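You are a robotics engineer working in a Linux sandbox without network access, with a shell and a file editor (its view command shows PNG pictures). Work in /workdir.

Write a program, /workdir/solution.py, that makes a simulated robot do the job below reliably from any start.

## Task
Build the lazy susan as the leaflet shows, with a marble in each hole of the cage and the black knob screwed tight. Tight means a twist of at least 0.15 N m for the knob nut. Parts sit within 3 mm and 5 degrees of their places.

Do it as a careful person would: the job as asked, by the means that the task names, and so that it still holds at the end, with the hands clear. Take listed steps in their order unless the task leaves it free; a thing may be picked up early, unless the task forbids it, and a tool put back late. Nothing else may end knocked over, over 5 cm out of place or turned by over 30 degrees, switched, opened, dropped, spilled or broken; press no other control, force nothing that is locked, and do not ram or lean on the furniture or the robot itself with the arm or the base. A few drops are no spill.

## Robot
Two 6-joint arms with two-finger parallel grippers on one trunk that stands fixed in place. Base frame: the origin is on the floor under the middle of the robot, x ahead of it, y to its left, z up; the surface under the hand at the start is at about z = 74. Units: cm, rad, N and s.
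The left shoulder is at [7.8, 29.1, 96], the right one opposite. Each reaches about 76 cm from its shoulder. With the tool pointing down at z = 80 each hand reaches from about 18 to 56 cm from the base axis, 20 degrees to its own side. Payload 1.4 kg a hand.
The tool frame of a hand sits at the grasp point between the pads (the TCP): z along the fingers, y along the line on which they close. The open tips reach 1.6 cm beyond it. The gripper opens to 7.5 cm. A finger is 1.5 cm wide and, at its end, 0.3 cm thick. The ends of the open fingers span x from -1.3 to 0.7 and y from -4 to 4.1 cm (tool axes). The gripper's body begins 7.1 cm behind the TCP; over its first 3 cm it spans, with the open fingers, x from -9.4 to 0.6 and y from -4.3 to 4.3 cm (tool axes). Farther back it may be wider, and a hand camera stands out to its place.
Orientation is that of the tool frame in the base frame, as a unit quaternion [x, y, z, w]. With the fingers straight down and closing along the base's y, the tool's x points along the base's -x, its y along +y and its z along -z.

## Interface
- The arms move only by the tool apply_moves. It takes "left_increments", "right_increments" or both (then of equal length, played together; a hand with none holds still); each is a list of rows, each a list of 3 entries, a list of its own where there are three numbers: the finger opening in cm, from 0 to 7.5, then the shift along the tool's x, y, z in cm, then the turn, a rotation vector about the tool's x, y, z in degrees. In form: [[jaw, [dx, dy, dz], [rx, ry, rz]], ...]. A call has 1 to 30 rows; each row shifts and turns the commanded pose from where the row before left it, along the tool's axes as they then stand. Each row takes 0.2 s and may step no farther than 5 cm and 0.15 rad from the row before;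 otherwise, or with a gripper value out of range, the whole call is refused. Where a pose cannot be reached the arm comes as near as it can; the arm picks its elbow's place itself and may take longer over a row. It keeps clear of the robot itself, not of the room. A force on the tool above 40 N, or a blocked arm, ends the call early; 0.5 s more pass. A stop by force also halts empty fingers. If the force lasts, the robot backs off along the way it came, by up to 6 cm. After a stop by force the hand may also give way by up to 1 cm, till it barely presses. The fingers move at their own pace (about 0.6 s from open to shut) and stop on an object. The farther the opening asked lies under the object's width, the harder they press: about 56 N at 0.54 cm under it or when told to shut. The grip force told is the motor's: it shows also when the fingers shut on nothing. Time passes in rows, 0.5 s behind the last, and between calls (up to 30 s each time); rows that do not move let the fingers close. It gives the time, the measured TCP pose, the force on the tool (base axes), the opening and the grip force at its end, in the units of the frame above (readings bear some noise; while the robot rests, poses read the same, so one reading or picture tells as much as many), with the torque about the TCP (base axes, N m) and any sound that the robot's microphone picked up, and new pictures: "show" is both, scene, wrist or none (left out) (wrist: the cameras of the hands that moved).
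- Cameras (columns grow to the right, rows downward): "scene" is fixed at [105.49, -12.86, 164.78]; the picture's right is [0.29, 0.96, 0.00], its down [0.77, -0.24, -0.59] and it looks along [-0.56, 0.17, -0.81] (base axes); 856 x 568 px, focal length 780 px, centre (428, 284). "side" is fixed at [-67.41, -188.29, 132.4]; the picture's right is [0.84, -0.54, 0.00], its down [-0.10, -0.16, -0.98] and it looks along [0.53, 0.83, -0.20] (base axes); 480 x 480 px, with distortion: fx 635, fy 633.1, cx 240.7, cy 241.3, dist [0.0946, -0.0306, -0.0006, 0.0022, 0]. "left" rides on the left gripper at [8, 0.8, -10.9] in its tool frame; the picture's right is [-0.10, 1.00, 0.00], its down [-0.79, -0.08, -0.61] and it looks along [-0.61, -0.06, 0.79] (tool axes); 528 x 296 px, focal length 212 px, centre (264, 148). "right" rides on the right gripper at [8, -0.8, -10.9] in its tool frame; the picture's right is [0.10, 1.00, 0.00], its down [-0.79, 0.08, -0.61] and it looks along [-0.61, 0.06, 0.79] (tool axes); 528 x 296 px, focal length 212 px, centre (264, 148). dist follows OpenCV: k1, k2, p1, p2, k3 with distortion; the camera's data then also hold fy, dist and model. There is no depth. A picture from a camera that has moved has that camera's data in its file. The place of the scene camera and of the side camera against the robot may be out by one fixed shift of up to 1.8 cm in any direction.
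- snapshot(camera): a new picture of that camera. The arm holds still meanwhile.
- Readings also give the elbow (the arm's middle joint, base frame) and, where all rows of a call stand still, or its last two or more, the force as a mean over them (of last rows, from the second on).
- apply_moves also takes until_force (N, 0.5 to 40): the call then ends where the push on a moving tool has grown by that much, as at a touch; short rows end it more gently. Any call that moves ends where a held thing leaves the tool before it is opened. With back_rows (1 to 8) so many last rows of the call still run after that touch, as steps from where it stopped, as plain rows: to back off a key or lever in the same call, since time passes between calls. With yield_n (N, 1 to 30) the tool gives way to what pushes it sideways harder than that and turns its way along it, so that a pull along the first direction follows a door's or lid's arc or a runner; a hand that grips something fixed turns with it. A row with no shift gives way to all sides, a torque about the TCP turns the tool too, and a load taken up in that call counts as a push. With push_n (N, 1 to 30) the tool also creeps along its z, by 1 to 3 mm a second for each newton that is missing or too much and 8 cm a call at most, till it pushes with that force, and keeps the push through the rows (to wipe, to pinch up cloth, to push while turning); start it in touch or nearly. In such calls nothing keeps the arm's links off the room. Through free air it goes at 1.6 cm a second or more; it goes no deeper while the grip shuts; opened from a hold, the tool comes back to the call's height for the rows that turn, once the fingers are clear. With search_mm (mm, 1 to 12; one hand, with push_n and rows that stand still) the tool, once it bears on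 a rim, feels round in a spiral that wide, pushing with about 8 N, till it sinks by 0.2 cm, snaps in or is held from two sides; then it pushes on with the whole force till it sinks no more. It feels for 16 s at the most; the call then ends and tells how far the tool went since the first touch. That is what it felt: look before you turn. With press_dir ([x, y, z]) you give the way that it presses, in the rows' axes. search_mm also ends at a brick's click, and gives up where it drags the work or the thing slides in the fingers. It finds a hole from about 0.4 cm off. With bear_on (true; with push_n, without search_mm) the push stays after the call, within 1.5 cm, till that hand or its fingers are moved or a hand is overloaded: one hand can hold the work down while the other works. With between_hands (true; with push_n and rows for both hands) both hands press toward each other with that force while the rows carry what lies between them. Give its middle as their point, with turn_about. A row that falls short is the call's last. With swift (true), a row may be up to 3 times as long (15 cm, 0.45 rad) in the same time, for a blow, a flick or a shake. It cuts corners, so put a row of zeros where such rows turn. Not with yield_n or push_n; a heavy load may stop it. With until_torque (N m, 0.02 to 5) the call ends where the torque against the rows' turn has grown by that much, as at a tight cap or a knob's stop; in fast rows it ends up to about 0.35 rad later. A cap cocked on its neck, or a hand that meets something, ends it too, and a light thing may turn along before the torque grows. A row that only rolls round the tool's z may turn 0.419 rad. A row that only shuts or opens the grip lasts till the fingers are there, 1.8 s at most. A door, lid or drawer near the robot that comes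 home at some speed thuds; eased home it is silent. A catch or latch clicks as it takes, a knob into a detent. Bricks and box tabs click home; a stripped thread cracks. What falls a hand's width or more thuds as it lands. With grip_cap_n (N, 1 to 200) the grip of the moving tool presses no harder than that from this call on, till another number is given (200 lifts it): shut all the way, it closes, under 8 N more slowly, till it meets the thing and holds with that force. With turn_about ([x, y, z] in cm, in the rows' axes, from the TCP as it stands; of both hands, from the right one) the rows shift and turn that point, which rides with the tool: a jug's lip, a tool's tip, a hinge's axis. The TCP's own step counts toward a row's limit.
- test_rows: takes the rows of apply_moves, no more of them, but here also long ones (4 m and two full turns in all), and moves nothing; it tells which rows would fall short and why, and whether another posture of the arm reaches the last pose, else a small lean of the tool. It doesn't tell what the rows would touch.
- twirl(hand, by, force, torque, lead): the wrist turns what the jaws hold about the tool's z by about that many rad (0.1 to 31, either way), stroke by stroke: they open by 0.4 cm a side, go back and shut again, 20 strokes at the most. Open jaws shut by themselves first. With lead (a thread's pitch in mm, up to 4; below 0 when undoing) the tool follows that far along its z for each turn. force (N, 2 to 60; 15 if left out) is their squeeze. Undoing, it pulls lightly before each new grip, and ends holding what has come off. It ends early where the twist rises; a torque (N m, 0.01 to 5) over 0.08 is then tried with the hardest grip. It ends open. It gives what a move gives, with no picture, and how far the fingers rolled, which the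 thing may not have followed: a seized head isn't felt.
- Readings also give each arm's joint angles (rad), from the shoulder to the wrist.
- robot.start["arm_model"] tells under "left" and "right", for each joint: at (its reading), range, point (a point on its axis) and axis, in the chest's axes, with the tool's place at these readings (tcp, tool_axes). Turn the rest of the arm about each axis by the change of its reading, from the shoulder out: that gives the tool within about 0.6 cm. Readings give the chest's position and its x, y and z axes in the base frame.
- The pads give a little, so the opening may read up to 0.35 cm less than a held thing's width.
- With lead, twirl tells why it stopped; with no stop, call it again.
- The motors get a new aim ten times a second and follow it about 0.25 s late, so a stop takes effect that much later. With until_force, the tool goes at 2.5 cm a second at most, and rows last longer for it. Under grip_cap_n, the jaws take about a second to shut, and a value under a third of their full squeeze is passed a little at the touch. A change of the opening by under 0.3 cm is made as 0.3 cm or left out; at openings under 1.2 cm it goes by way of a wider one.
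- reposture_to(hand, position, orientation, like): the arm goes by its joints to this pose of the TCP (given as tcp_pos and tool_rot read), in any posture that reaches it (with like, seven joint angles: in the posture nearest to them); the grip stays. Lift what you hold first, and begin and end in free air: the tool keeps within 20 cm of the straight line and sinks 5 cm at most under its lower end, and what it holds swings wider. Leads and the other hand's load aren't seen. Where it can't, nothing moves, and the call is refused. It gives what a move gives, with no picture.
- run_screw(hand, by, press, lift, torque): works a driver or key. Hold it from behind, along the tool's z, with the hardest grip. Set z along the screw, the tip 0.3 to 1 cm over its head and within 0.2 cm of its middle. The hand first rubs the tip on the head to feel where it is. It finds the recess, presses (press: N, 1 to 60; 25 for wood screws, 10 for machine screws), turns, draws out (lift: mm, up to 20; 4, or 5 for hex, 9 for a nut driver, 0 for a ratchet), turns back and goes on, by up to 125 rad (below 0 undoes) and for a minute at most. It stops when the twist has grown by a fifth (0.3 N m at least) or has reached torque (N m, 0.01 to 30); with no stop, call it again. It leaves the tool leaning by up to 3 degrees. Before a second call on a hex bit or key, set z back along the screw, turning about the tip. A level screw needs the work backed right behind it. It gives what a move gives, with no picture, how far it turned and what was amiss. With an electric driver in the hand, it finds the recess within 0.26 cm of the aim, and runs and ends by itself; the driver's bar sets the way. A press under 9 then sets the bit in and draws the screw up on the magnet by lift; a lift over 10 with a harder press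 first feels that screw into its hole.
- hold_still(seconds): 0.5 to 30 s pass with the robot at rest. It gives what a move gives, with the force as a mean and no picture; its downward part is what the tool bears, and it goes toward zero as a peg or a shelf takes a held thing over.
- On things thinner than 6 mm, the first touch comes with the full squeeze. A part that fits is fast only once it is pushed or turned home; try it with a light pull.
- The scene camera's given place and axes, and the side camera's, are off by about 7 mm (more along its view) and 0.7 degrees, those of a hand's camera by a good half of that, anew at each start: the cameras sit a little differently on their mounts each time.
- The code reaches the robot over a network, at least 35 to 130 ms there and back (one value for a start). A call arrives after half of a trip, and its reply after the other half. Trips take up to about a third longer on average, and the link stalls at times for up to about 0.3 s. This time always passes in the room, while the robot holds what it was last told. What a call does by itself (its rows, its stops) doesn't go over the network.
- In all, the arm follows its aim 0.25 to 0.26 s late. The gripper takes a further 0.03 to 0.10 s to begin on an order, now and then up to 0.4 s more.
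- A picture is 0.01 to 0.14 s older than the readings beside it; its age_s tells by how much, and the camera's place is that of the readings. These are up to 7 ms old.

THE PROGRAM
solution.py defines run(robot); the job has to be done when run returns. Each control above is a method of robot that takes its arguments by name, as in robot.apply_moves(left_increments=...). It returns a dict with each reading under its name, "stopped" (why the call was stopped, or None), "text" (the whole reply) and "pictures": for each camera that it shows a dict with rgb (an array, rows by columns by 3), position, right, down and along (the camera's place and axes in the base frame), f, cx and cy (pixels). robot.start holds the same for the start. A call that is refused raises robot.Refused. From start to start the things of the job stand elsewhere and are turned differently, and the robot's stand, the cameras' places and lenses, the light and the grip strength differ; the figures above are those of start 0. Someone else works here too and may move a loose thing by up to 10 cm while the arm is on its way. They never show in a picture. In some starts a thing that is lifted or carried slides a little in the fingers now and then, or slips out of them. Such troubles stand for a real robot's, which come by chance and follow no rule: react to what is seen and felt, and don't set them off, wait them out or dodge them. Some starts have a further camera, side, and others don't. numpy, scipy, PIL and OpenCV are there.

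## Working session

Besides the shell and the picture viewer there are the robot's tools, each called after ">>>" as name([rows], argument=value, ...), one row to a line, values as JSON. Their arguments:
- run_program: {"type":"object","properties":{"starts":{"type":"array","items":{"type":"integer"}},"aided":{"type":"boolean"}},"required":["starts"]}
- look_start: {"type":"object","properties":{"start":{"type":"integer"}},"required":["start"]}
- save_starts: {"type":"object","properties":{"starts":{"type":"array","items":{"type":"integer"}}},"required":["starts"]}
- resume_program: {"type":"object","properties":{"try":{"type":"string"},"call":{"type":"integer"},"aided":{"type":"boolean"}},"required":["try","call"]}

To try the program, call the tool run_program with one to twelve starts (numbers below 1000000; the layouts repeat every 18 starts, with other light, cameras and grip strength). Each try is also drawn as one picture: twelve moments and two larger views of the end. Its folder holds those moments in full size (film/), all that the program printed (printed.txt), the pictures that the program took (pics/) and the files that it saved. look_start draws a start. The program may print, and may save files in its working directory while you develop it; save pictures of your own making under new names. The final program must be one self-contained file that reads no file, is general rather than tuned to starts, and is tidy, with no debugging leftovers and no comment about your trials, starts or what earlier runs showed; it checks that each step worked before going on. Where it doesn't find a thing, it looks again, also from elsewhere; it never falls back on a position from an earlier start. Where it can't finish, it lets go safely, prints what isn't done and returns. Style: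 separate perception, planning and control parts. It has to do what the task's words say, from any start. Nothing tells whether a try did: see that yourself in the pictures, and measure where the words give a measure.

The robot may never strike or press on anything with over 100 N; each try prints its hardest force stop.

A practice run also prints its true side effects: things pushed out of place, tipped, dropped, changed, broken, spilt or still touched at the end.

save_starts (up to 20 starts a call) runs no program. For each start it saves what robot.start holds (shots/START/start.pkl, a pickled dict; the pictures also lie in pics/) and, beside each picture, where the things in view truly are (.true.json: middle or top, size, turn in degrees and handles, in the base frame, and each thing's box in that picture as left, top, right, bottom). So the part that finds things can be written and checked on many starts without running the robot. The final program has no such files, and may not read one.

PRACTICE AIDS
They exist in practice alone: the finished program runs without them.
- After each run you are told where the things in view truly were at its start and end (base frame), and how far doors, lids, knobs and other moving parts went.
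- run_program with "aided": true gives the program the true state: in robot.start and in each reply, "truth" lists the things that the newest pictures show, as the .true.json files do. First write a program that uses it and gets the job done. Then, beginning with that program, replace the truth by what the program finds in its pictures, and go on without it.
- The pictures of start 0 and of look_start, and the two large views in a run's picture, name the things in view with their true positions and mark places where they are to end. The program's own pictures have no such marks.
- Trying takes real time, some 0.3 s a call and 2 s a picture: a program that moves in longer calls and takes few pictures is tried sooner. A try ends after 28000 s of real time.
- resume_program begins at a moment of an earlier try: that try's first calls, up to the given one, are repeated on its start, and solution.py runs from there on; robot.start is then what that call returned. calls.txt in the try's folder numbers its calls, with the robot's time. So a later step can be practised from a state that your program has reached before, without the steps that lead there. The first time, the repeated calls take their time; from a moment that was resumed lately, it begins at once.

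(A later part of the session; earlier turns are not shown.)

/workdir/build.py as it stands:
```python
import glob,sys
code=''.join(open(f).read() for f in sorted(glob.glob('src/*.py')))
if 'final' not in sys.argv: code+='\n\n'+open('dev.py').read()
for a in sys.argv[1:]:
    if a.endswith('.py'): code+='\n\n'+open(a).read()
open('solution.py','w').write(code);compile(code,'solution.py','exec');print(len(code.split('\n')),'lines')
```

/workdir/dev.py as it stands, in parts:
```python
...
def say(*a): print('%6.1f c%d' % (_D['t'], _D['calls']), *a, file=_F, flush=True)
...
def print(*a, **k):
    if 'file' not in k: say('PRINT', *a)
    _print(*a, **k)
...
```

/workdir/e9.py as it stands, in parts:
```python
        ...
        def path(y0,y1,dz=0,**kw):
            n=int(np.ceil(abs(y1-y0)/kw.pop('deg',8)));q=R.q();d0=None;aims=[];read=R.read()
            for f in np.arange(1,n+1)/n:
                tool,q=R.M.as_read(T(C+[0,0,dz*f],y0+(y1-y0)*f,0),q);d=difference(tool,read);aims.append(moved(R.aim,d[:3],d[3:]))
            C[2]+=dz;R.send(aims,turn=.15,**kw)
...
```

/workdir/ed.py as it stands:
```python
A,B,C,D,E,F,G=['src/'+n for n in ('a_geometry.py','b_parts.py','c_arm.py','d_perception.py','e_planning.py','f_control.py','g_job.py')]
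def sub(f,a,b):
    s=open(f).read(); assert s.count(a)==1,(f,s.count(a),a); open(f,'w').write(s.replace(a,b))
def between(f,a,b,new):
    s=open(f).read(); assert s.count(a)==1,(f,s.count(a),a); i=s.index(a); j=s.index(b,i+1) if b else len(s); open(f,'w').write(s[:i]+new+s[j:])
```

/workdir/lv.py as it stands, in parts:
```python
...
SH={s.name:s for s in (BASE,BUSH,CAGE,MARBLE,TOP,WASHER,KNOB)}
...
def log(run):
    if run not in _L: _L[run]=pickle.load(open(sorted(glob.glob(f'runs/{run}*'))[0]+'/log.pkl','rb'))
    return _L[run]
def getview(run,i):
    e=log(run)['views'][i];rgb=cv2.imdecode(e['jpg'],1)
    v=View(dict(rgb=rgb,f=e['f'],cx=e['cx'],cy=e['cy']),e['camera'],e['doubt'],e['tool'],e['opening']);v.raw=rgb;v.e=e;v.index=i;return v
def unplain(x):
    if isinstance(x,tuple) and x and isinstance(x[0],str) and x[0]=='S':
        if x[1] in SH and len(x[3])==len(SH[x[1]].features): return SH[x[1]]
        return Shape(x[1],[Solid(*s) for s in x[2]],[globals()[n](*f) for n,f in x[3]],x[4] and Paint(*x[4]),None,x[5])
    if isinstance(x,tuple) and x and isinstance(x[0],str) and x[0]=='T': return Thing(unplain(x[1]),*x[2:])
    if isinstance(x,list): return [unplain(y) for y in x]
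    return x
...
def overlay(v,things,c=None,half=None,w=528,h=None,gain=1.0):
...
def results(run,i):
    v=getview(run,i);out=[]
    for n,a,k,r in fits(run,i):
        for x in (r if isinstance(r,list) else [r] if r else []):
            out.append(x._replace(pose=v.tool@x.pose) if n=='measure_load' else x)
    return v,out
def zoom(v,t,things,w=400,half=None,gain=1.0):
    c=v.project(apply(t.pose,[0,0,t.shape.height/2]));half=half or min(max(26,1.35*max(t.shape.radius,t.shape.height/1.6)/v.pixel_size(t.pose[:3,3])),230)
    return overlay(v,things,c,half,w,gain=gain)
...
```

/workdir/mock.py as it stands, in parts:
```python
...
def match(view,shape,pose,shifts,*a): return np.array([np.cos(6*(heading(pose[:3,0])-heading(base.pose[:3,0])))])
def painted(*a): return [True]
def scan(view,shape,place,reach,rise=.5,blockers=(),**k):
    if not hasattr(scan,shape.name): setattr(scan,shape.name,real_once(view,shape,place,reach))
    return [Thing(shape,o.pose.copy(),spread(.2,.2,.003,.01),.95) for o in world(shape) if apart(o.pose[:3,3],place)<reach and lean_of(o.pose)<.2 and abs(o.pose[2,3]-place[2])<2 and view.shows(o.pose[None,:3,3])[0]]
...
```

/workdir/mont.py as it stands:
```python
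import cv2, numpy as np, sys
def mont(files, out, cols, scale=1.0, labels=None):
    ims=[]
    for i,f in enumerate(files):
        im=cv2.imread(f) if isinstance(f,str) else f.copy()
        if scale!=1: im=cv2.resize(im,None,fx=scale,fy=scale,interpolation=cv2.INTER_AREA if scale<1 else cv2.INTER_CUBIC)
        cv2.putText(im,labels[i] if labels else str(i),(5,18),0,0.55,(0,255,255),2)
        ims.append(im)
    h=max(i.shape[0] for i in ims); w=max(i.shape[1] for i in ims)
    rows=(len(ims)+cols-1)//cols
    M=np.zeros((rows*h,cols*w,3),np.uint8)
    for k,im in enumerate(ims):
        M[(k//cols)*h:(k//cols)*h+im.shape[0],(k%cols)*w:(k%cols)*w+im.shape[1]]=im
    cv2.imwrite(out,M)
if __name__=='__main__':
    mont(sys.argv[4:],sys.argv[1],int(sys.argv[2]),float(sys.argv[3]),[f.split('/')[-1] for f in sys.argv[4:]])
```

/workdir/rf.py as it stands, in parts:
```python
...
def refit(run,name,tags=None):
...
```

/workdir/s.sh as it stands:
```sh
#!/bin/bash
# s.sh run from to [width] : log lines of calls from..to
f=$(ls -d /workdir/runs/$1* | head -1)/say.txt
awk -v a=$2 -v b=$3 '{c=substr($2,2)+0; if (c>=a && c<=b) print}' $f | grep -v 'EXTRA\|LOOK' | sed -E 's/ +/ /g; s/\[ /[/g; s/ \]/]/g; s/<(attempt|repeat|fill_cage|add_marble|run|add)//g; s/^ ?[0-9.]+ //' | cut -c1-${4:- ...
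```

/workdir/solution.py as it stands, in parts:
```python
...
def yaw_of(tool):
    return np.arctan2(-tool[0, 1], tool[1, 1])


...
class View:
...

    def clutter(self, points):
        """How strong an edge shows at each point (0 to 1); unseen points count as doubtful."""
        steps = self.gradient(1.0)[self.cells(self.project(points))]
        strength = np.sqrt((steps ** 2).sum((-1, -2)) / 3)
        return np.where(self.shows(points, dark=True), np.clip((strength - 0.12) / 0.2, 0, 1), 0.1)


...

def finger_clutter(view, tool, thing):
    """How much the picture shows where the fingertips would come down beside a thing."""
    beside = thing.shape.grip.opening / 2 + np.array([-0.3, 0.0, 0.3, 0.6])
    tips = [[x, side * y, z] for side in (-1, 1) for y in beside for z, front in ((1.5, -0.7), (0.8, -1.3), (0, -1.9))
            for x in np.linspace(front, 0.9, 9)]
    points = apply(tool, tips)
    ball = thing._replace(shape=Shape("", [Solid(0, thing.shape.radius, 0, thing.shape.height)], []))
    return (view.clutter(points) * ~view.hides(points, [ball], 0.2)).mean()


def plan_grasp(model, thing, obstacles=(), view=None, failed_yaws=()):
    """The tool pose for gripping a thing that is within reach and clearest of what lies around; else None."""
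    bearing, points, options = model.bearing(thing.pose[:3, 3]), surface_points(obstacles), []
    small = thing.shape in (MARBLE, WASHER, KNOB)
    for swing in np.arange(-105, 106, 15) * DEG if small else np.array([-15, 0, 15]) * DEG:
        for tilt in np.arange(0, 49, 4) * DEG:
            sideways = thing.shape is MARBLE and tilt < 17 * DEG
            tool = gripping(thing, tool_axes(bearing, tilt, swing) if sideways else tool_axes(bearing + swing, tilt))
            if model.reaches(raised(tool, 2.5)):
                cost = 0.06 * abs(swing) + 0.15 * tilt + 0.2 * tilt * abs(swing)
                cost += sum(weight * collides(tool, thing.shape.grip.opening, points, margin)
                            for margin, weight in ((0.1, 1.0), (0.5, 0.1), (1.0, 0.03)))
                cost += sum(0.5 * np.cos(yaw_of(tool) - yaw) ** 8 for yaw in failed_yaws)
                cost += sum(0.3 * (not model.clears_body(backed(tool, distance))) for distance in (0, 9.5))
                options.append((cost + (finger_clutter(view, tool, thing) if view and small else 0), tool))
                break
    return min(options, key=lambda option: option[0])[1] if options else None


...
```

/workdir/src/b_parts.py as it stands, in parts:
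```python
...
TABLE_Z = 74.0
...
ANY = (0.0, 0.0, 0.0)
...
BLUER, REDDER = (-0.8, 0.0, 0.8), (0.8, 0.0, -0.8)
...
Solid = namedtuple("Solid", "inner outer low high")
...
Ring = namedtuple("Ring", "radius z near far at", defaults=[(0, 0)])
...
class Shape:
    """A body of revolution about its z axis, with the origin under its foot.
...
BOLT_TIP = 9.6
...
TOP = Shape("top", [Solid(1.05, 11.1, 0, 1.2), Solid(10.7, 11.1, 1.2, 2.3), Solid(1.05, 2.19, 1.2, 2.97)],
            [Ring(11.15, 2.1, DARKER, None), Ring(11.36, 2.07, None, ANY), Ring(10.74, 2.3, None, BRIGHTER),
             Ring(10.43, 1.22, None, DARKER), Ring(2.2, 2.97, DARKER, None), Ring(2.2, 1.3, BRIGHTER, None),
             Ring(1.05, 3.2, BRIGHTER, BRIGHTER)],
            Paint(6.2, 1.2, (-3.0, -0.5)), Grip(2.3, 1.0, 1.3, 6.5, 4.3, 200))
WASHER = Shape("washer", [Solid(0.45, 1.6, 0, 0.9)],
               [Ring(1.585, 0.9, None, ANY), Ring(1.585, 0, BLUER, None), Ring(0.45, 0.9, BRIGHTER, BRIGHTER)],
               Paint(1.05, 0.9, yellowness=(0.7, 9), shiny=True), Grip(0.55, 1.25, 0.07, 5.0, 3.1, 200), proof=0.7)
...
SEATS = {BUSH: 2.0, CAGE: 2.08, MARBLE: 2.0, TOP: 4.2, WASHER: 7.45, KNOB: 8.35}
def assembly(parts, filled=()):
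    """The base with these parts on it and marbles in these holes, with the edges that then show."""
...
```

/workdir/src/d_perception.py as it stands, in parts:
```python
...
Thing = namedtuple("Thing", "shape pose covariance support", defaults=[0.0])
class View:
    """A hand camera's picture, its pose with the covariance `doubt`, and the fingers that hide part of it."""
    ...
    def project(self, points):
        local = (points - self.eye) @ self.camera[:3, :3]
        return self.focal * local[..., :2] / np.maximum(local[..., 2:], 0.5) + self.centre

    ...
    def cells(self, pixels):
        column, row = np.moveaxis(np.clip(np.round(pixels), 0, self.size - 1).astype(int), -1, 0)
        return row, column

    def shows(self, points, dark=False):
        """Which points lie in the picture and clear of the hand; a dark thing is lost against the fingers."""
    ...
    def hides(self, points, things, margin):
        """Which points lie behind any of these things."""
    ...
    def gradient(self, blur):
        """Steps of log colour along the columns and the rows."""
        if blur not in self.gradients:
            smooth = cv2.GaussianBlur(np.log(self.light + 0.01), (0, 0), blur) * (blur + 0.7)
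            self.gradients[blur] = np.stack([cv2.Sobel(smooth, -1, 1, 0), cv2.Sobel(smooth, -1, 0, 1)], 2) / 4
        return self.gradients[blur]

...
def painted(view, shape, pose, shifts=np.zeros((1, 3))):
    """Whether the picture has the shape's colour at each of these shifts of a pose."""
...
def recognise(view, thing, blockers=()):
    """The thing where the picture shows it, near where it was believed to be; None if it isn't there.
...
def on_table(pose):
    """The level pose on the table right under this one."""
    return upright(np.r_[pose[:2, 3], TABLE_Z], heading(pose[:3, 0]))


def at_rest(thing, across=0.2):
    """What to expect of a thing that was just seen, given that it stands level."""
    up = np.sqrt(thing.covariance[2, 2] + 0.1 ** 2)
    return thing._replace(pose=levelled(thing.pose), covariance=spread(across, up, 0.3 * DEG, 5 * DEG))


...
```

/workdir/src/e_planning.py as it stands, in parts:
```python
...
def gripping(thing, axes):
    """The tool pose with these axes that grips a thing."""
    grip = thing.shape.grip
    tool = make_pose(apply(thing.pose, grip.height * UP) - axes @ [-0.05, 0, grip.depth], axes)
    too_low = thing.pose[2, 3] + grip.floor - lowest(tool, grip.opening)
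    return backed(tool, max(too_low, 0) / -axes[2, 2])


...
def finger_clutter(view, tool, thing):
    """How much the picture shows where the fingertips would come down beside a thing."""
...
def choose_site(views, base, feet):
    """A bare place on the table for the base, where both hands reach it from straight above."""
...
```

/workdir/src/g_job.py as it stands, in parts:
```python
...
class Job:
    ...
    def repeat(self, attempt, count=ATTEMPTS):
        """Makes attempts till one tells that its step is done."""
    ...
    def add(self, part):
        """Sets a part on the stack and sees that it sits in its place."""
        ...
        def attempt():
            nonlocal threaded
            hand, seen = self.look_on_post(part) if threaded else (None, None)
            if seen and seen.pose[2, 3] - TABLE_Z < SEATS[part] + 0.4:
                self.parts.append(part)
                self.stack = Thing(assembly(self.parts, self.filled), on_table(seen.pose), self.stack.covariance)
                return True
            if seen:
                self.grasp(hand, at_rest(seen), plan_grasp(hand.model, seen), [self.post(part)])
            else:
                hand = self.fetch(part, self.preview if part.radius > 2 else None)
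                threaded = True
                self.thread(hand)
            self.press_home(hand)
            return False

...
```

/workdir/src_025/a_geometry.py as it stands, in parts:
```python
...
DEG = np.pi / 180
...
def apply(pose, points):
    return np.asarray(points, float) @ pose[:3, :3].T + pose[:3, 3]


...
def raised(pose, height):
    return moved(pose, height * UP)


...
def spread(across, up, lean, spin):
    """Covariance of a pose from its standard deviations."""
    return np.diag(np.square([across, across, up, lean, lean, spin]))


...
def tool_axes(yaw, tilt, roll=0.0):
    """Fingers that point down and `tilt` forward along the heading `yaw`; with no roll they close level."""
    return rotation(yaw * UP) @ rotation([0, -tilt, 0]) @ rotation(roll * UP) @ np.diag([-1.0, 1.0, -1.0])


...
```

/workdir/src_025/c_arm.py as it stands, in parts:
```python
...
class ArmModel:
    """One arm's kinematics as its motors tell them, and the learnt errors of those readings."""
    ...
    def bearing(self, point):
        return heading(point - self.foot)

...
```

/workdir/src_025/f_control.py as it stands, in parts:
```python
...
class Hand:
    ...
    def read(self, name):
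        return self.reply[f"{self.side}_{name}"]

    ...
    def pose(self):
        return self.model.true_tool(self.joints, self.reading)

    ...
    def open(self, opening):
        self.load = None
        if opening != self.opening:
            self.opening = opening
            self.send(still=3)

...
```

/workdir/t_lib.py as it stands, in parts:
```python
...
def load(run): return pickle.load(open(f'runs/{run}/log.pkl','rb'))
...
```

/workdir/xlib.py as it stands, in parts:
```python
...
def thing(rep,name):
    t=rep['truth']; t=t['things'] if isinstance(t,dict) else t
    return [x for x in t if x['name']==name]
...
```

View /workdir/v/lv.png

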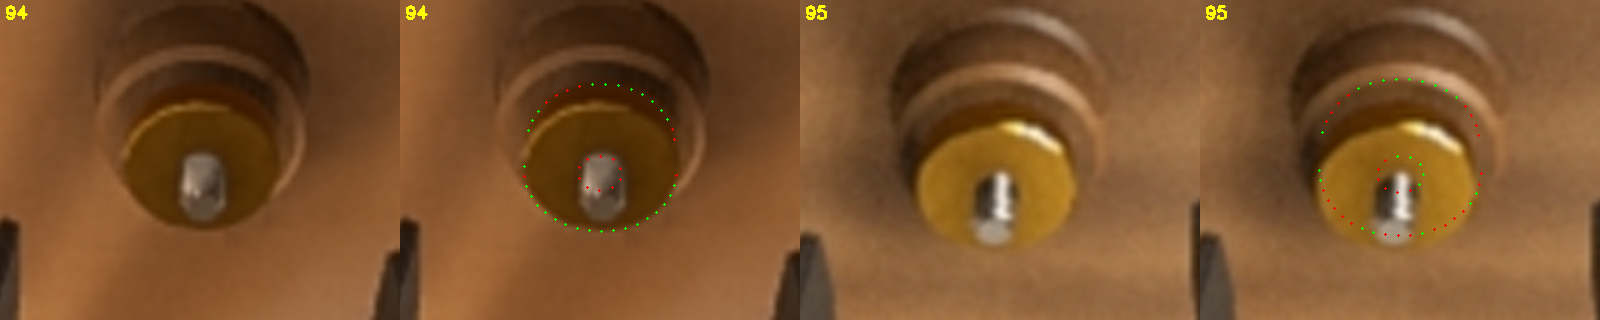

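```bash
cd /workdir && cat > op.py <<'EOF'
"""collect on_post views: (run, view, part, guess, blockers)"""
from lv import *
import os
def collect(prefixes):
    out=[]
    for d in [d for p in prefixes for d in sorted(glob.glob(f'runs/{p}*'))]:
        run=os.path.basename(d);L=log(run);seen=set()
        for j,n,a,k,r in L['fits']:
            tag=L['views'][j]['tag']
            if n=='recognise' and (tag.startswith(('attempt','look_on_post')) or tag.startswith('go_over_stack<screw')) and j not in seen and a[0][1][1] in SH:
                seen.add(j);a=unplain(a);out.append((run,j,a[0].shape.name,a[0],a[1]))
    return out
def best(v,shape,g,bl,seat):
    bare=copy(shape);bare.paint=None;bare.proof=0
    fs=[recognise(v,Thing(bare,raised(g.pose,h),g.covariance),bl) for h in np.arange(0,BOLT_TIP+.5-seat,1.0)]
    fs=[f for f in fs if f]
    return max(fs,key=lambda f:f.support) if fs else None
if __name__=='__main__':
    C=collect(['023','024','025','026','027']);S={}
    for run,j,name,g,bl in C:
        v=getview(run,j);f=best(v,SH[name],g,bl,SEATS[SH[name]])
        S.setdefault(name,[]).append((f.support,f.pose[2,3]-g.pose[2,3],painted(v,SH[name],f.pose)[0],run[:3]+':'+run[9:]+':%d'%j))
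    for n,a in S.items():
        a.sort();print(n,len(a),'proof',SH[n].proof,'dz',np.percentile([x[1] for x in a if x[0]>SH[n].proof],[0,5,50,95,100]),'\n   ',' '.join('%.2f/%.1f%s(%s)'%(x[0],x[1],'' if x[2] else '!',x[3]) for x in a[:10]),'median %.2f'%a[len(a)//2][0])
EOF
time python op.py
```

```text
bush 51 proof 0.62 dz [-0.52 -0.15  0.18  0.44  0.55] 
    0.80/0.0(027:3009:49) 0.83/0.0(023:12:49) 0.85/0.3(026:2021:49) 0.87/0.3(026:2023:47) 0.87/0.1(027:2028:47) 0.87/-0.3(024:1018:50) 0.88/0.1(026:2028:47) 0.89/0.4(027:3013:47) 0.89/0.5(027:3016:48) 0.89/0.2(027:3007:47) median 0.92
cage 52 proof 0.55 dz [-0.08 -0.05  0.03  0.11  3.29] 
    0.23/7.9(026:2027:52) 0.24/7.5(026:2018:55) 0.28/-0.3(025:1016:62) 0.30/-0.2(025:1016:53) 0.52/4.5(024:1010:54) 0.78/-0.0(023:14:54) 0.79/-0.1(025:1015:56) 0.79/0.0(024:1009:55) 0.83/-0.0(024:1015:54) 0.83/0.1(026:2027:63) median 0.89
top 46 proof 0.55 dz [-0.06 -0.01  0.05  0.09  0.1 ] 
    0.24/0.5!(026:2019:84) 0.66/0.0(026:2018:98) 0.71/-0.0(027:3010:92) 0.72/0.1(027:3013:88) 0.73/0.1(026:2023:86) 0.73/0.1(026:2029:86) 0.73/-0.0(025:1012:92) 0.74/0.1(023:15:87) 0.75/0.0(026:2020:95) 0.76/0.1(023:13:86) median 0.81
washer 50 proof 0.7 dz [-0.03  0.02  0.11  0.32  0.59] 
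    0.32/-0.4(027:3014:91) 0.45/0.0!(027:3014:92) 0.52/0.5(027:2028:95) 0.56/0.1(027:2028:94) 0.90/0.3(023:16:90) 0.95/0.0(027:3007:90) 0.95/0.3(027:3009:92) 0.97/0.2(026:2021:92) 0.97/0.4(024:1013:91) 0.98/0.3(026:2019:95) median 1.00
knob 46 proof 0.6 dz [-0.03  0.01  0.09  0.26  0.31] 
    0.86/0.3(026:2021:117) 0.88/-0.0(026:2023:115) 0.90/-0.0(027:3006:115) 0.90/0.1(027:3010:122) 0.91/0.1(026:2018:127) 0.91/0.1(024:1013:117) 0.91/0.2(023:14:113) 0.91/0.1(027:3009:117) 0.92/0.2(023:11:114) 0.92/0.1(025:1017:117) median 0.93
real	1m2.849s
user	0m59.429s
sys	0m2.841s
```

```bash
cd /workdir && cat > op2.py <<'EOF'
from op import *
C=collect(['023','024','025','026','027'])
pos=[(r,j,g,bl) for r,j,n,g,bl in C if n=='washer' and (r,j) not in [('027_start3014',91),('027_start3014',92)]]
neg=[(r,j,Thing(WASHER,raised(g.pose,SEATS[WASHER]-SEATS[TOP]),spread(0.1,0.35,0.5*DEG,10*DEG)),[bl[0]._replace(shape=assembly([]))]) for r,j,n,g,bl in C if n=='top']+[(r,j,g,bl) for r,j,n,g,bl in C if (r,j) in [('027_start3014',91),('027_start3014',92)]]
V={(r,j):getview(r,j) for r,j,g,bl in pos+neg}
YEL=(0.4,-1.0,0.6)
for name,fe in dict(cur=WASHER.features,face=[Ring(1.585,0.9,ANY,ANY)],facebot=[Ring(1.585,0.9,ANY,ANY),Ring(1.585,0,BLUER,None)],nohole=WASHER.features[:2],anybot=[Ring(1.585,0.9,None,ANY),Ring(1.585,0,ANY,None)]).items():
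    sh=copy(WASHER);sh.features=fe
    for lab,S in(('pos',pos),('neg',neg)):
        a=[]
        for r,j,g,bl in S:
            f=best(V[r,j],sh,g,bl,SEATS[WASHER]);a.append((f.support,f.pose[2,3]-g.pose[2,3],painted(V[r,j],WASHER,f.pose)[0],r[:3]+':'+r[9:]))
        a.sort(reverse=lab=='neg')
        print(name,lab,' '.join('%.2f/%.1f%s(%s)'%(x[0],x[1],'' if x[2] else '!',x[3]) for x in a[:6]),'| dz',np.percentile([x[1] for x in a],[0,5,50,95,100]) if lab=='pos' else '','unpainted',sum(not x[2] for x in a),len(a))
EOF
time python op2.py; grep -c 'LOOK.*look_on_post' runs/027*/say.txt | tr '\n' ' '
```

```text
cur pos 0.52/0.5(027:2028) 0.56/0.1(027:2028) 0.90/0.3(023:16) 0.95/0.0(027:3007) 0.95/0.3(027:3009) 0.97/0.2(026:2021) | dz [-0.03  0.02  0.12  0.39  0.59] unpainted 0 48
cur neg 0.64/1.1!(026:2019) 0.63/1.0!(027:3012) 0.62/-0.7!(023:18) 0.61/-0.7!(026:2020) 0.61/-0.8!(027:3009) 0.61/1.0!(027:3006) | dz  unpainted 46 48
face pos 0.85/-0.2(027:2028) 0.90/0.5(027:2028) 0.92/0.6(026:2021) 0.95/0.3(023:16) 0.95/0.4(027:3007) 0.95/0.5(027:3013) | dz [-0.18 -0.14 -0.04  0.46  0.75] unpainted 0 48
face neg 0.70/-0.1!(023:15) 0.67/0.7!(024:1013) 0.66/0.6!(023:12) 0.66/-0.6!(024:1018) 0.65/0.3!(027:3016) 0.64/-0.7!(024:1015) | dz  unpainted 47 48
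facebot pos 0.90/0.1(027:2028) 0.93/0.2(026:2021) 0.94/0.4(027:2028) 0.95/-0.0(027:3007) 0.95/0.2(023:16) 0.97/0.3(027:3009) | dz [-0.04 -0.02  0.09  0.33  0.42] unpainted 0 48
facebot neg 0.59/-0.5!(027:3009) 0.55/0.8!(026:2019) 0.55/-1.1!(025:1017) 0.54/-0.7!(024:1017) 0.54/-0.2!(024:1018) 0.54/0.2!(024:1015) | dz  unpainted 46 48
nohole pos 0.57/-0.0(027:2028) 0.90/0.3(023:16) 0.93/0.4(027:2028) 0.95/-0.0(027:3009) 0.95/0.0(027:3007) 0.97/0.3(026:2019) | dz [-0.04 -0.02  0.11  0.38  0.42] unpainted 0 48
nohole neg 0.71/0.4!(023:16) 0.69/1.0!(024:1011) 0.67/1.0!(026:2020) 0.66/-0.7!(026:2023) 0.65/-0.6!(023:12) 0.64/-1.1!(024:1017) | dz  unpainted 46 48
anybot pos 0.53/-0.3(027:3007) 0.57/0.2(027:3013) 0.59/0.8(027:3009) 0.59/1.1(027:2028) 0.60/0.1(026:2023) 0.67/-0.5(025:1017) | dz [-0.5  -0.26  0.37  0.72  1.33] unpainted 0 48
anybot neg 0.79/-0.8!(027:3009) 0.79/-0.9!(025:1015) 0.75/1.7!(026:2029) 0.75/-0.7!(024:1016) 0.72/1.5!(024:1011) 0.72/0.2!(027:3012) | dz  unpainted 46 48
runs/027_start2028/say.txt:5 runs/027_start3006/say.txt:4 runs/027_start3007/say.txt:4 runs/027_start3008/say.txt:4 runs/027_start3009/say.txt:4 runs/027_start3010/say.txt:4 runs/027_start3011/say.txt:4 runs/027_start3012/say.txt:4 runs/027_start3013/say.txt:5 runs/027_start3014/say.txt:6 runs/027_start3015/say.txt:4 runs/027_start3016/say.txt:5 
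real	0m15.527s
user	0m12.909s
sys	0m2.330s
```

```bash
cd /workdir && cat > op3.py <<'EOF'
exec(open('op2.py').read().split('YEL=')[0])
old=WASHER.features;new=[Ring(1.585,0.9,ANY,ANY)]+old[1:]
sh=copy(WASHER);sh.features=new
for lab,S in(('pos',pos),('neg',neg)):
    a=[]
    for r,j,g,bl in S:
        f=best(V[r,j],sh,g,bl,SEATS[WASHER]);a.append((f.support,f.pose[2,3]-g.pose[2,3],painted(V[r,j],WASHER,f.pose)[0],r[:3]+':'+r[9:],np.sqrt(f.covariance[2,2])))
    a.sort(reverse=lab=='neg')
    print(lab,' '.join('%.2f/%.1f%s(%s)'%(x[0],x[1],'' if x[2] else '!',x[3]) for x in a[:6]),'| dz',np.percentile([x[1] for x in a],[0,5,50,95,100]) if lab=='pos' else '',np.median([x[4] for x in a]))
import rf
for name,fe in (('old',old),('new',new)):
    rf.WASHER.features=fe;R={}
    for d in [d for p in ['023','024','025','026','027'] for d in sorted(glob.glob(f'runs/{p}*'))]:
        run=os.path.basename(d)
        for j,n,v,a,b in rf.refit(run,'washer',['inspect','grasp','go_over_stack']):
            if not a or n=='find_again' and not b: continue
            e=np.full(3,np.nan)
            if b and v.e['truth']:
                t=[x for x in v.e['truth'] if x['name']=='thick washer']
                if t: e=apply(b.pose,[0,0,.45])-t[0]['centre']
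            R.setdefault(v.e['tag'].split('<')[0],[]).append([b.support if b else 0,*e,*(b.pose[:3,3]-a.pose[:3,3] if b else [np.nan]*3)])
    for k,a in R.items():
        a=np.array(a);print(name,k,len(a),'sup',np.percentile(a[:,0],[0,5,50]),'err mean',np.nanmean(a[:,1:4],0),'sd',np.nanstd(a[:,1:4],0),'vs logged',np.nanmean(a[:,4:],0),np.nanmax(abs(a[:,4:]),0))
EOF
time python op3.py
```

```text
pos 0.90/-0.1(027:2028) 0.92/0.0(027:2028) 0.93/0.2(026:2021) 0.95/-0.0(027:3007) 0.95/0.2(023:16) 0.97/-0.0(027:3009) | dz [-0.1  -0.04  0.08  0.23  0.57] 0.14393942952578853
neg 0.57/-1.1!(025:1017) 0.53/-0.5!(027:3009) 0.53/-0.2!(023:15) 0.52/-0.3!(024:1018) 0.51/-0.8!(024:1017) 0.51/-0.1!(026:2018) | dz  0.18003741431247877
old inspect 48 sup [0.   0.95 0.99] err mean [-0.09 -0.05 -0.09] sd [0.95 0.55 0.08] vs logged [0. 0. 0.] [0. 0. 0.]
old grasp 48 sup [0.81 0.93 1.  ] err mean [-0.16 -0.06 -0.02] sd [0.93 0.55 0.12] vs logged [0. 0. 0.] [0. 0. 0.]
old go_over_stack 46 sup [0.69 0.91 1.  ] err mean [-0.14  0.09  0.02] sd [0.95 0.43 0.07] vs logged [0. 0. 0.] [0. 0. 0.]
new inspect 48 sup [0.   0.94 0.98] err mean [-0.1  -0.05 -0.09] sd [0.95 0.55 0.08] vs logged [-0.01  0.01  0.01] [0.05 0.03 0.07]
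new grasp 48 sup [0.82 0.9  0.96] err mean [-0.16 -0.05 -0.02] sd [0.93 0.55 0.12] vs logged [-0.    0.01  0.  ] [0.05 0.03 0.04]
new go_over_stack 46 sup [0.81 0.93 1.  ] err mean [-0.13  0.1   0.02] sd [0.95 0.43 0.07] vs logged [ 0.01  0.01 -0.  ] [0.01 0.01 0.01]
real	0m15.923s
user	0m13.737s
sys	0m2.177s
```

```bash
cd /workdir && python - <<'EOF'
from ed import *
sub(B,"[Ring(1.585, 0.9, None, ANY),","[Ring(1.585, 0.9, ANY, ANY),")
sub(G,"""            if seen and seen.pose[2, 3] - TABLE_Z < SEATS[part] + 0.4:
""","""            if seen and seen.pose[2, 3] - TABLE_Z < SEATS[part] + 0.35 + 2 * np.sqrt(seen.covariance[2, 2]):
""")
EOF
grep -B14 'PRINT Trying' runs/027_start3010/say.txt | grep 'LOOK\|FIT\|PRINT\|advance' | cut -c1-150 | sed -E 's/ +/ /g' | tail -24; n=$(grep 'PRINT Trying' runs/027_start3010/say.txt | tail -1 | awk '{print substr($2,2)}'); ./s.sh 027_start3010 $((n+1)) $((n+14)) 130
```

```text
 583.9 c337 LOOK 76 right inspect<fetch<add_marble
 583.9 c337 FIT 76 find_again marble [ 49.95 -47.52 74.15] sup 0.92 sd [0.13 0.04 0.3 ] 0.0s
 588.2 c340 LOOK 77 right grasp<fetch<add_marble
 588.2 c340 FIT 77 recognise marble [ 49.98 -47.57 74.02] sup 1.00 sd [0.1 0.03 0.19] 0.0s
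 590.9 c342 . r advance<grasp<fetch n 4 p [ 49.99 -47.6 78.14] yt 9 0 lag [0.72 0.96 0.76] F [-3.2 0.7 2.5] Tz -0.05 w 3.56 
 592.3 c343 . r advance<grasp<fetch n 4 p [ 49.95 -47.6 77.39] yt 9 0 lag [0.72 0.95 0.81] F [-0.7 -0.4 1.9] Tz -0.05 w 3.56 
 593.7 c344 . r advance<grasp<fetch n 4 p [ 49.87 -47.58 76.83] yt 9 0 lag [0.65 0.95 1.06] F [ 8.5 -1.8 10.4] Tz -0.12 w 3.56 
 593.7 c344 PRINT Trying again: the fingers met something beside the marble.
 612.5 c352 LOOK 79 right inspect<fetch<add_marble
 612.5 c352 FIT 79 find_again marble [ 50.09 -47.57 73.91] sup 0.96 sd [0.1 0.02 0.22] 0.0s
 616.5 c355 LOOK 80 right grasp<fetch<add_marble
 616.5 c355 FIT 80 recognise marble [ 50.04 -47.74 73.85] sup 0.94 sd [0.09 0.05 0.17] 0.0s
 619.1 c357 . r advance<grasp<fetch n 4 p [ 49.92 -47.63 78. ] yt -37 4 lag [0.62 0.76 0.64] F [-0.6 -0.1 1.5] Tz 0.0 w 3.56 
 620.5 c358 . r advance<grasp<fetch n 4 p [ 49.91 -47.68 77.22] yt -37 4 lag [0.62 0.72 0.66] F [-1.1 0.5 2. ] Tz 0.06 w 3.56 
 622.0 c359 . r advance<grasp<fetch n 4 p [ 49.87 -47.63 76.85] yt -37 4 lag [0.56 0.78 1.09] F [-1.4 0.7 7.5] Tz 0.04 w 3.56 
 623.4 c360 . r advance<grasp<fetch n 4 p [ 49.86 -47.5 76.66] yt -37 4 lag [0.49 0.95 1.71] F [-4.4 0.5 18.7] Tz 0.02 w 3.54 
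 623.4 c360 PRINT Trying again: the fingers met something beside the marble.
c361 . r let_go n 4 p [50. -47.56 77.05] yt -37 4 lag [0.63 0.89 0.09] F [-1.2 0.3 -3.1] Tz 0.05 w 3.56 
c362 . r let_go n 4 p [50.06 -47.66 85.37] yt -37 4 lag [0.74 0.85 -0.01] F [-0.6 0.3 -3.1] Tz 0.06 w 3.56 
c363 . r open<count_marbles n 3 p [50.02 -47.7 85.48] yt -38 4 lag [0.7 0.81 0.1] F [-1.3 0. -2.] Tz 0.09 w 7.48 
c364 . r travel<go_over_stack<count_marbles n 20 p [28.69 -2.21 89.86] yt 49 8 lag [0.74 0.98 0.32] F [-1.8 -3.8 -1.3] Tz -0.05 w 
c365 . r look<look<go_over_stack n 1 p [28.68 -2.21 89.87] yt 49 8 lag [0.73 0.98 0.33] F [-2.4 -1.8 -0.6] Tz -0.08 w 7.48 
c365 FIT 81 find_again stack [31.46 0.36 74.09] sup 0.71 sd [0.01 0.01 0.03] 0.1s
c366 . r open<inspect<fetch n 3 p [28.69 -2.19 89.87] yt 49 8 lag [0.74 1. 0.33] F [-0.1 0.5 0.5] Tz -0.01 w 3.56 
c367 . r travel<inspect<fetch n 20 p [49.26 -47.72 85.58] yt -21 4 lag [0.68 0.73 0.63] F [-0.7 0.5 1.3] Tz 0.09 w 3.56 
c368 . r look<look<inspect n 1 p [49.27 -47.72 85.57] yt -21 4 lag [0.68 0.73 0.62] F [-1.4 -0.4 2.1] Tz 0.03 w 3.56 
c368 FIT 82 find_again marble [50.11 -47.53 73.81] sup 0.92 sd [0.09 0.02 0.2] 0.0s
c369 . r move<grasp<fetch n 12 p [49.81 -47.44 82.28] yt -96 1 lag [0.37 0.78 0.16] F [9.5 -4.5 -0.6] Tz 0.02 w 3.56 
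c370 . r move<grasp<fetch n 5 p [50.22 -47.51 79.49] yt -97 0 lag [0.48 0.76 0.58] F [1.4 0.3 2.6] Tz 0.05 w 3.56 
c371 . r look<look<grasp n 1 p [50.3 -47.57 79.48] yt -97 1 lag [0.56 0.7 0.56] F [0. 0. 1.7] Tz 0.0 w 3.56 
c371 FIT 83 recognise marble [49.88 -47.96 73.67] sup 0.93 sd [0.01 0.1 0.19] 0.0s
c372 . r creep<settle<grasp n 4 p [49.97 -47.87 78.68] yt -98 0 lag [0.61 0.72 0.74] F [-0.5 0.2 2.2] Tz 0.06 w 3.56 
c373 . r creep<settle<grasp n 2 p [50.05 -47.98 78.27] yt -98 0 lag [0.77 0.65 0.57] F [-8.5 4.8 0.8] Tz 0.03 w 3.56 
c374 . r advance<grasp<fetch n 4 p [49.77 -47.88 77.55] yt -98 1 lag [0.58 0.7 0.66] F [-3.1 1.9 1.8] Tz 0.06 w 3.56 
```

```bash
cd /workdir && cat > w3.py <<'EOF'
from lv import *
ims=[];labs=[]
start=pickle.load(open('shots/4/start.pkl','rb'));M=ArmModel(start,'right',np.eye(4))
for i in (76,79,82):
    v,ts=results('027_start3010',i);t=at_rest(ts[-1]);b=M.bearing(t.pose[:3,3])
    cs=[(int(round(sw/DEG)),round(finger_clutter(v,gripping(t,tool_axes(b,0,sw)),t),2)) for sw in np.arange(-105,106,15)*DEG];print(b/DEG,cs)
    im=zoom(v,t,[t],500,70);ims.append(im);labs.append(str(i))
mont(ims,'v/lv.png',3,1,labs)
EOF
python w3.py
```

```text
-21.755277639838862 [(-105, np.float32(0.48)), (-90, np.float32(0.5)), (-75, np.float32(0.48)), (-60, np.float32(0.47)), (-45, np.float32(0.5)), (-30, np.float32(0.48)), (-15, np.float32(0.45)), (0, np.float32(0.45)), (15, np.float32(0.43)), (30, np.float32(0.41)), (45, np.float32(0.43)), (60, np.float32(0.44)), (75, np.float32(0.46)), (90, np.float32(0.51)), (105, np.float32(0.55))]
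-21.746552357986648 [(-105, np.float32(0.47)), (-90, np.float32(0.51)), (-75, np.float32(0.47)), (-60, np.float32(0.47)), (-45, np.float32(0.51)), (-30, np.float32(0.48)), (-15, np.float32(0.45)), (0, np.float32(0.44)), (15, np.float32(0.41)), (30, np.float32(0.4)), (45, np.float32(0.41)), (60, np.float32(0.41)), (75, np.float32(0.46)), (90, np.float32(0.51)), (105, np.float32(0.55))]
-21.692310976677675 [(-105, np.float32(0.47)), (-90, np.float32(0.51)), (-75, np.float32(0.47)), (-60, np.float32(0.47)), (-45, np.float32(0.5)), (-30, np.float32(0.48)), (-15, np.float32(0.44)), (0, np.float32(0.45)), (15, np.float32(0.43)), (30, np.float32(0.4)), (45, np.float32(0.41)), (60, np.float32(0.42)), (75, np.float32(0.45)), (90, np.float32(0.5)), (105, np.float32(0.55))]
```

View /workdir/v/lv.png

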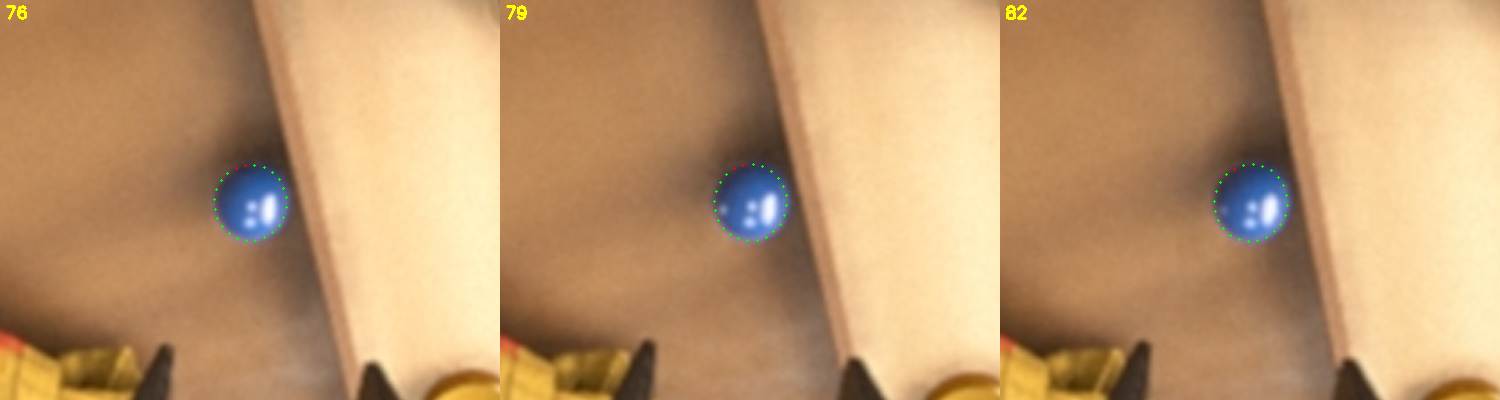

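```bash
cd /workdir && cat > w4.py <<'EOF'
from lv import *
import os
def sharp(v):
    g1=np.sqrt((v.gradient(1.0)**2).sum((-1,-2))/3);g3=np.sqrt((v.gradient(3.0)**2).sum((-1,-2))/3)
    return g1,g1-0.5*g3
ims=[];labs=[]
for run,i in [('027_start3010',76),('026_start2020',None),('025_start1012',None)]:
    if i is None:
        L=open(glob.glob(f'runs/{run}*')[0]+'/say.txt').read().split('\n');k=[n for n,l in enumerate(L) if 'met something' in l][0]
        i=int([l for l in L[:k] if 'LOOK' in l and 'inspect' in l][-1].split('LOOK')[1].split()[0])
    v,ts=results(run,i);t=ts[-1];ims.append(zoom(v,t,[],330,60));labs.append(run[9:]+':%d'%i)
    raw=v.raw
    for m in sharp(v):
        v.raw=np.uint8(np.clip(m/0.8,0,1)*255)[...,None].repeat(3,2);ims.append(zoom(v,t,[],330,60));labs.append('')
mont(ims,'v/lv.png',3,1,labs)
EOF
python w4.py
```

```text
(no output)
```

View /workdir/v/lv.png

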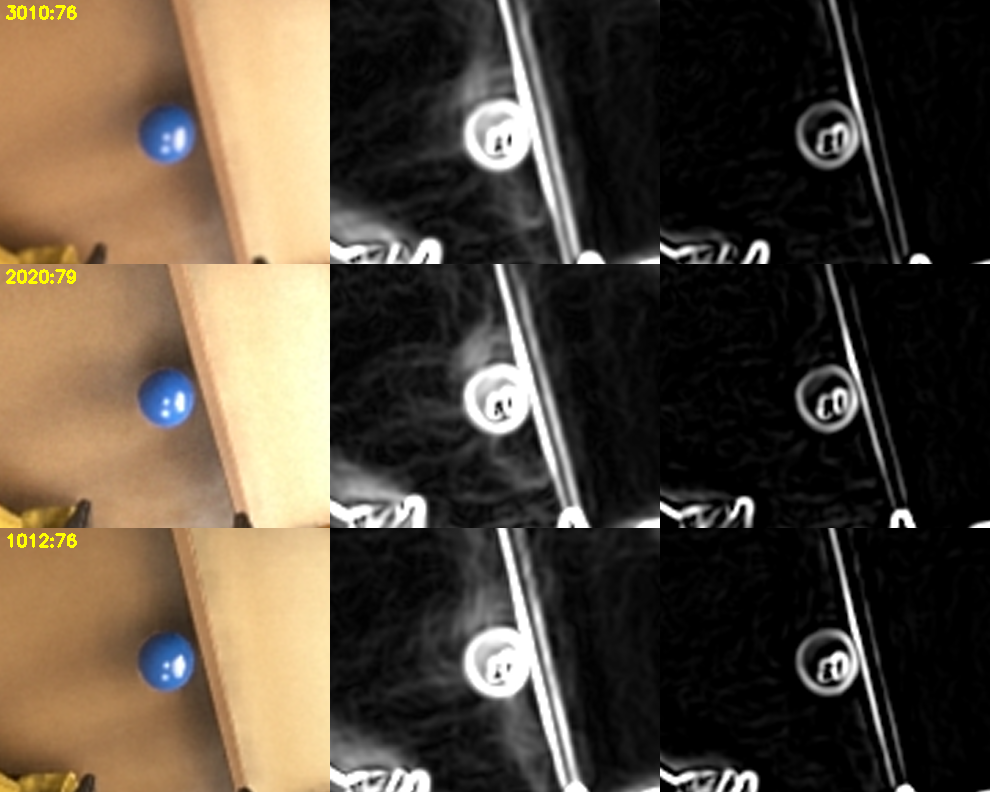

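```bash
cd /workdir && cat > w5.py <<'EOF'
from lv import *
import os
start=pickle.load(open('shots/4/start.pkl','rb'));MM={s:ArmModel(start,s,np.eye(4)) for s in ('left','right')}
def clutter2(v,points):
    fine,coarse=(np.sqrt((v.gradient(b)[v.cells(v.project(points))]**2).sum((-1,-2))/3) for b in (1.0,3.0))
    return np.where(v.shows(points,dark=True),np.clip((fine-0.5*coarse-0.06)/0.15,0,1),0.1)
def fc2(view,tool,thing):
    beside=np.linspace(thing.shape.radius+0.2,thing.shape.grip.opening/2+0.6,12)
    tips=[[x,side*y,z] for side in (-1,1) for z,front in ((1.5,-0.7),(0.8,-1.3),(0,-1.9)) for x in np.linspace(front,0.9,9) for y in beside]
    points=apply(tool,tips)
    ball=thing._replace(shape=Shape("",[Solid(0,thing.shape.radius,0,thing.shape.height)],[]))
    return (clutter2(view,points)*~view.hides(points,[ball],0.3)).reshape(-1,12).max(1).mean()
SW=np.arange(-105,106,15)*DEG
def tips(v,tool,t,im,A,col):
    for s in(-1,1):
        o=t.shape.grip.opening/2;q=v.project(apply(tool,[[-1.3,s*o,.8],[.7,s*o,.8],[.7,s*(o+.45),.8],[-1.3,s*(o+.45),.8]]))
        cv2.polylines(im,[np.int32(np.c_[q,np.ones(4)]@A.T)],True,col,1)
ims=[];labs=[];n=0
for d in sorted(glob.glob('runs/027*'))+sorted(glob.glob('runs/023*')):
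    run=os.path.basename(d);L=log(run)
    for j,nm,a,k,r in L['fits']:
        if nm!='find_again' or not r or not L['views'][j]['tag'].startswith('inspect') or r[1][1] not in('marble','washer','knob'): continue
        v=getview(run,j);t=at_rest(unplain(r));b=MM[v.e['side']].bearing(t.pose[:3,3]);n+=1
        T=[gripping(t,tool_axes(b,0,s)) for s in SW]
        c1=np.array([finger_clutter(v,x,t) for x in T])+.06*abs(SW);c2=np.array([fc2(v,x,t) for x in T])*.6+.06*abs(SW)
        i1,i2=c1.argmin(),c2.argmin()
        if abs(np.sin(SW[i1]-SW[i2]))>.6:
            w=200;half=48;c=v.project(apply(t.pose,[0,0,t.shape.height/2]));z=w/2/half;im=overlay(v,[],c,half,w,w);A=np.array([[z,0,w/2-z*c[0]],[0,z,w/2-z*c[1]]])
            tips(v,T[i1],t,im,A,(0,0,255));tips(v,T[i2],t,im,A,(0,255,0));ims.append(im);labs.append(run[9:]+':%d'%j)
print(n,len(ims));mont(ims[:32],'v/lv.png',8,1,labs[:32])
EOF
python w5.py
```

```text
164 32
```

View /workdir/v/lv.png

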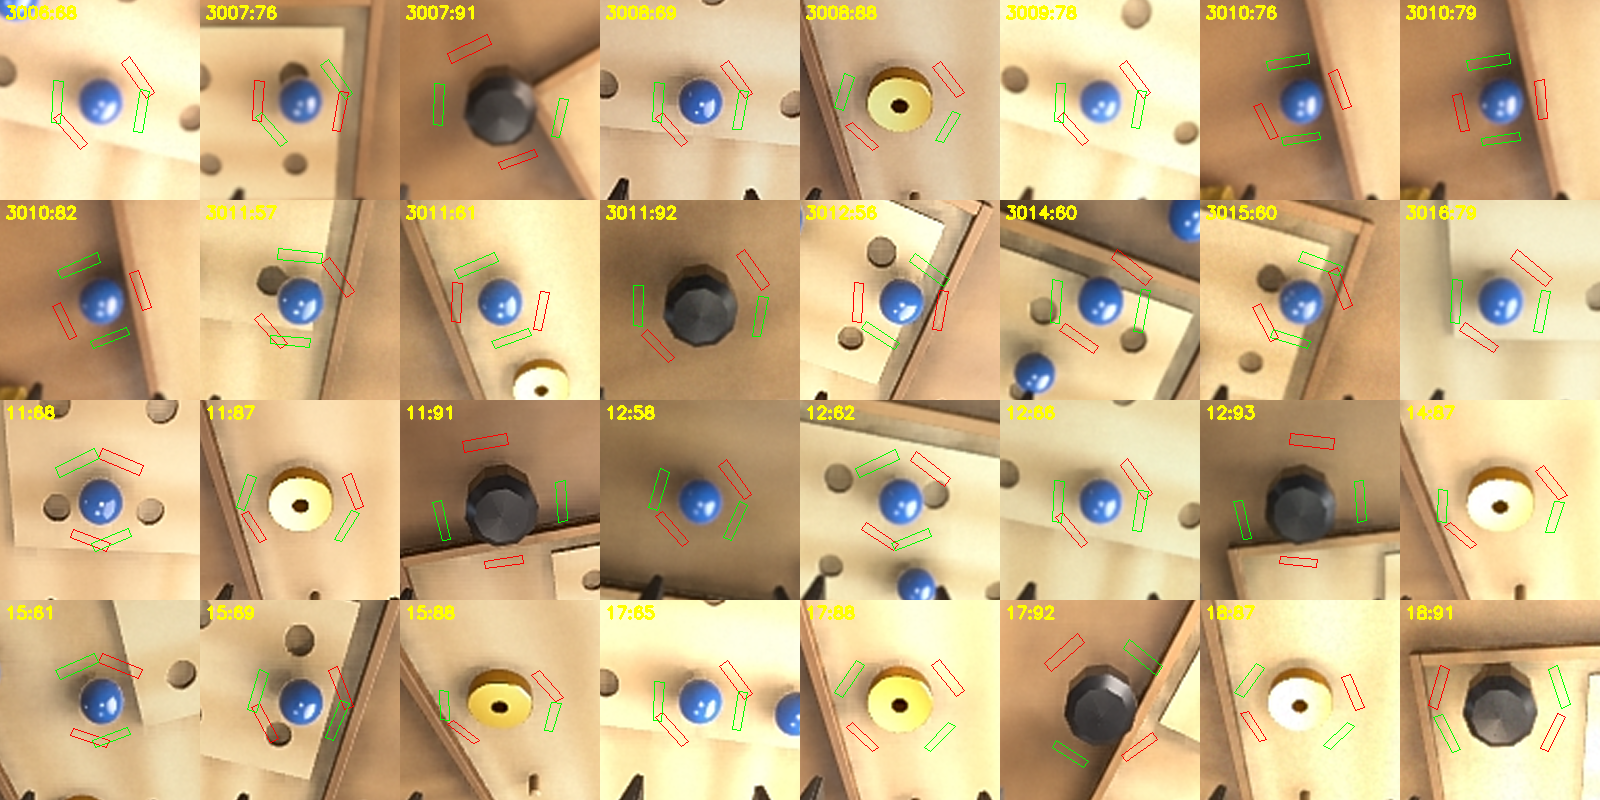

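```bash
cd /workdir && cat > w6.py <<'EOF'
from lv import *
import os
def clutter2(v,points):
    fine,coarse=(np.sqrt((v.gradient(b)[v.cells(v.project(points))]**2).sum((-1,-2))/3) for b in (1.0,3.0))
    return np.where(v.shows(points,dark=True),np.clip((fine-0.5*coarse-0.06)/0.15,0,1),0.1)
old=View.clutter;feet=[np.array([6,-30,92.]),np.array([6,30,92.])]
for d in sorted(glob.glob('runs/027*'))+sorted(glob.glob('runs/023*'))+sorted(glob.glob('runs/024*')):
    run=os.path.basename(d);L=log(run)
    idx=[i for i,e in enumerate(L['views']) if e['tag'].startswith('move_base')][:3]
    base=[unplain(r) for j,n,a,k,r in L['fits'] if j<idx[0] and n=='find_again' and r][-1];base=base._replace(pose=on_table(base.pose))
    vs=[getview(run,i) for i in idx];out=[]
    for f in (old,clutter2):
        View.clutter=f;out.append(choose_site(vs,base,feet)[:2])
    print(run[9:],*out,end=' | ')
EOF
time python w6.py
```

```text
2028 [30.   1.5] [30.  0.] | 3006 [31.  0.] [31.  0.] | 3007 [30. -6.] [30.  -4.5] | 3008 [30.  -1.5] [30.  -1.5] | 3009 [30.  -1.5] [31.  0.] | 3010 [31.  0.] [31.  0.] | 3011 [30.  0.] [30.  -1.5] | 3012 [30.   1.5] [31.  0.] | 3013 [30.  -1.5] [30.  -1.5] | 3014 [30.  0.] [31.  0.] | 3015 [30.   1.5] [30.  -1.5] | 3016 [30.  0.] [31.  0.] | 11 [30.   1.5] [30.   1.5] | 12 [30.   1.5] [31.  0.] | 13 [30.  -1.5] [31.  0.] | 14 [30. -3.] [30.  -1.5] | 15 [30.  -1.5] [30.  -1.5] | 16 [31.  0.] [31.  0.] | 17 [30.  0.] [30.  -1.5] | 18 [31.  0.] [31.  0.] | 1009 [30. -6.] [30. -3.] | 1010 [31.  0.] [31.  0.] | 1011 [31.  0.] [31.  0.] | 1012 [30.  -1.5] [30.  -1.5] | 1013 [30.  -1.5] [30.  -1.5] | 1014 [30.   1.5] [31.  0.] | 1015 [31.  0.] [31.  0.] | 1016 [30.  0.] [31.  0.] | 1017 [30.  -1.5] [30.  -1.5] | 1018 [30.   1.5] [31.  0.] | 
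real	0m46.698s
user	1m30.584s
sys	0m0.835s
```

```bash
cd /workdir && python - <<'EOF'
from ed import *
between(D,"    def clutter(self, points):","\n\ndef painted(",'''    def clutter(self, points, sharp_only=False):
        """How strong an edge shows at each point (0 to 1); unseen points count as doubtful."""
        cells = self.cells(self.project(points))
        fine, coarse = (np.sqrt((self.gradient(blur)[cells] ** 2).sum((-1, -2)) / 3) for blur in (1.0, 3.0))
        strength = 1.6 * fine - 0.8 * coarse if sharp_only else fine
        return np.where(self.shows(points, dark=True), np.clip((strength - 0.12) / 0.2, 0, 1), 0.1)
''')
between(E,"def finger_clutter(view, tool, thing):","\n\ndef plan_grasp(",'''def finger_clutter(view, tool, thing):
    """How much of the way that the fingertips close along is crossed by sharp edges, such as a tray's wall."""
    shape = thing.shape
    way = np.linspace(shape.radius + 0.2, shape.grip.opening / 2 + 0.6, 12)
    points = apply(tool, [[x, side * y, z] for side in (-1, 1) for z, front in ((1.5, -0.7), (0.8, -1.3), (0, -1.9))
                          for x in np.linspace(front, 0.9, 9) for y in way])
    drum = thing._replace(shape=Shape("", [Solid(0, shape.radius, 0, shape.height)], []))
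    edges = view.clutter(points, sharp_only=True) * ~view.hides(points, [drum], 0.3)
    return edges.reshape(-1, len(way)).max(1).mean()
''')
sub(E,"cost + (finger_clutter(view, tool, thing) if view and small else 0)","cost + (0.6 * finger_clutter(view, tool, thing) if view and small else 0)")
EOF
python build.py final; awk 'length>120' solution.py; python mock.py 4 | tail -2;  python build.py; python - <<'EOF'
import sys;sys.path.insert(0,'/workdir')
from lv import *
start=pickle.load(open('shots/4/start.pkl','rb'));M=ArmModel(start,'right',np.eye(4))
v,ts=results('027_start3010',76);t=at_rest(ts[-1]);t0=time.process_time()
print(yaw_of(plan_grasp(M,t,[],v))/DEG,time.process_time()-t0)
EOF
```

```text
1712 lines
The lazy susan is built.
t 984 calls 670 on: ['bu', 'ca', 'ma', 'ma', 'ma', 'ma', 'ma', 'ma', 'to', 'wa', 'kn'] base [32.01  0.01 74.  ] turn 2330
1786 lines
-81.75527763983885 0.13157604
```

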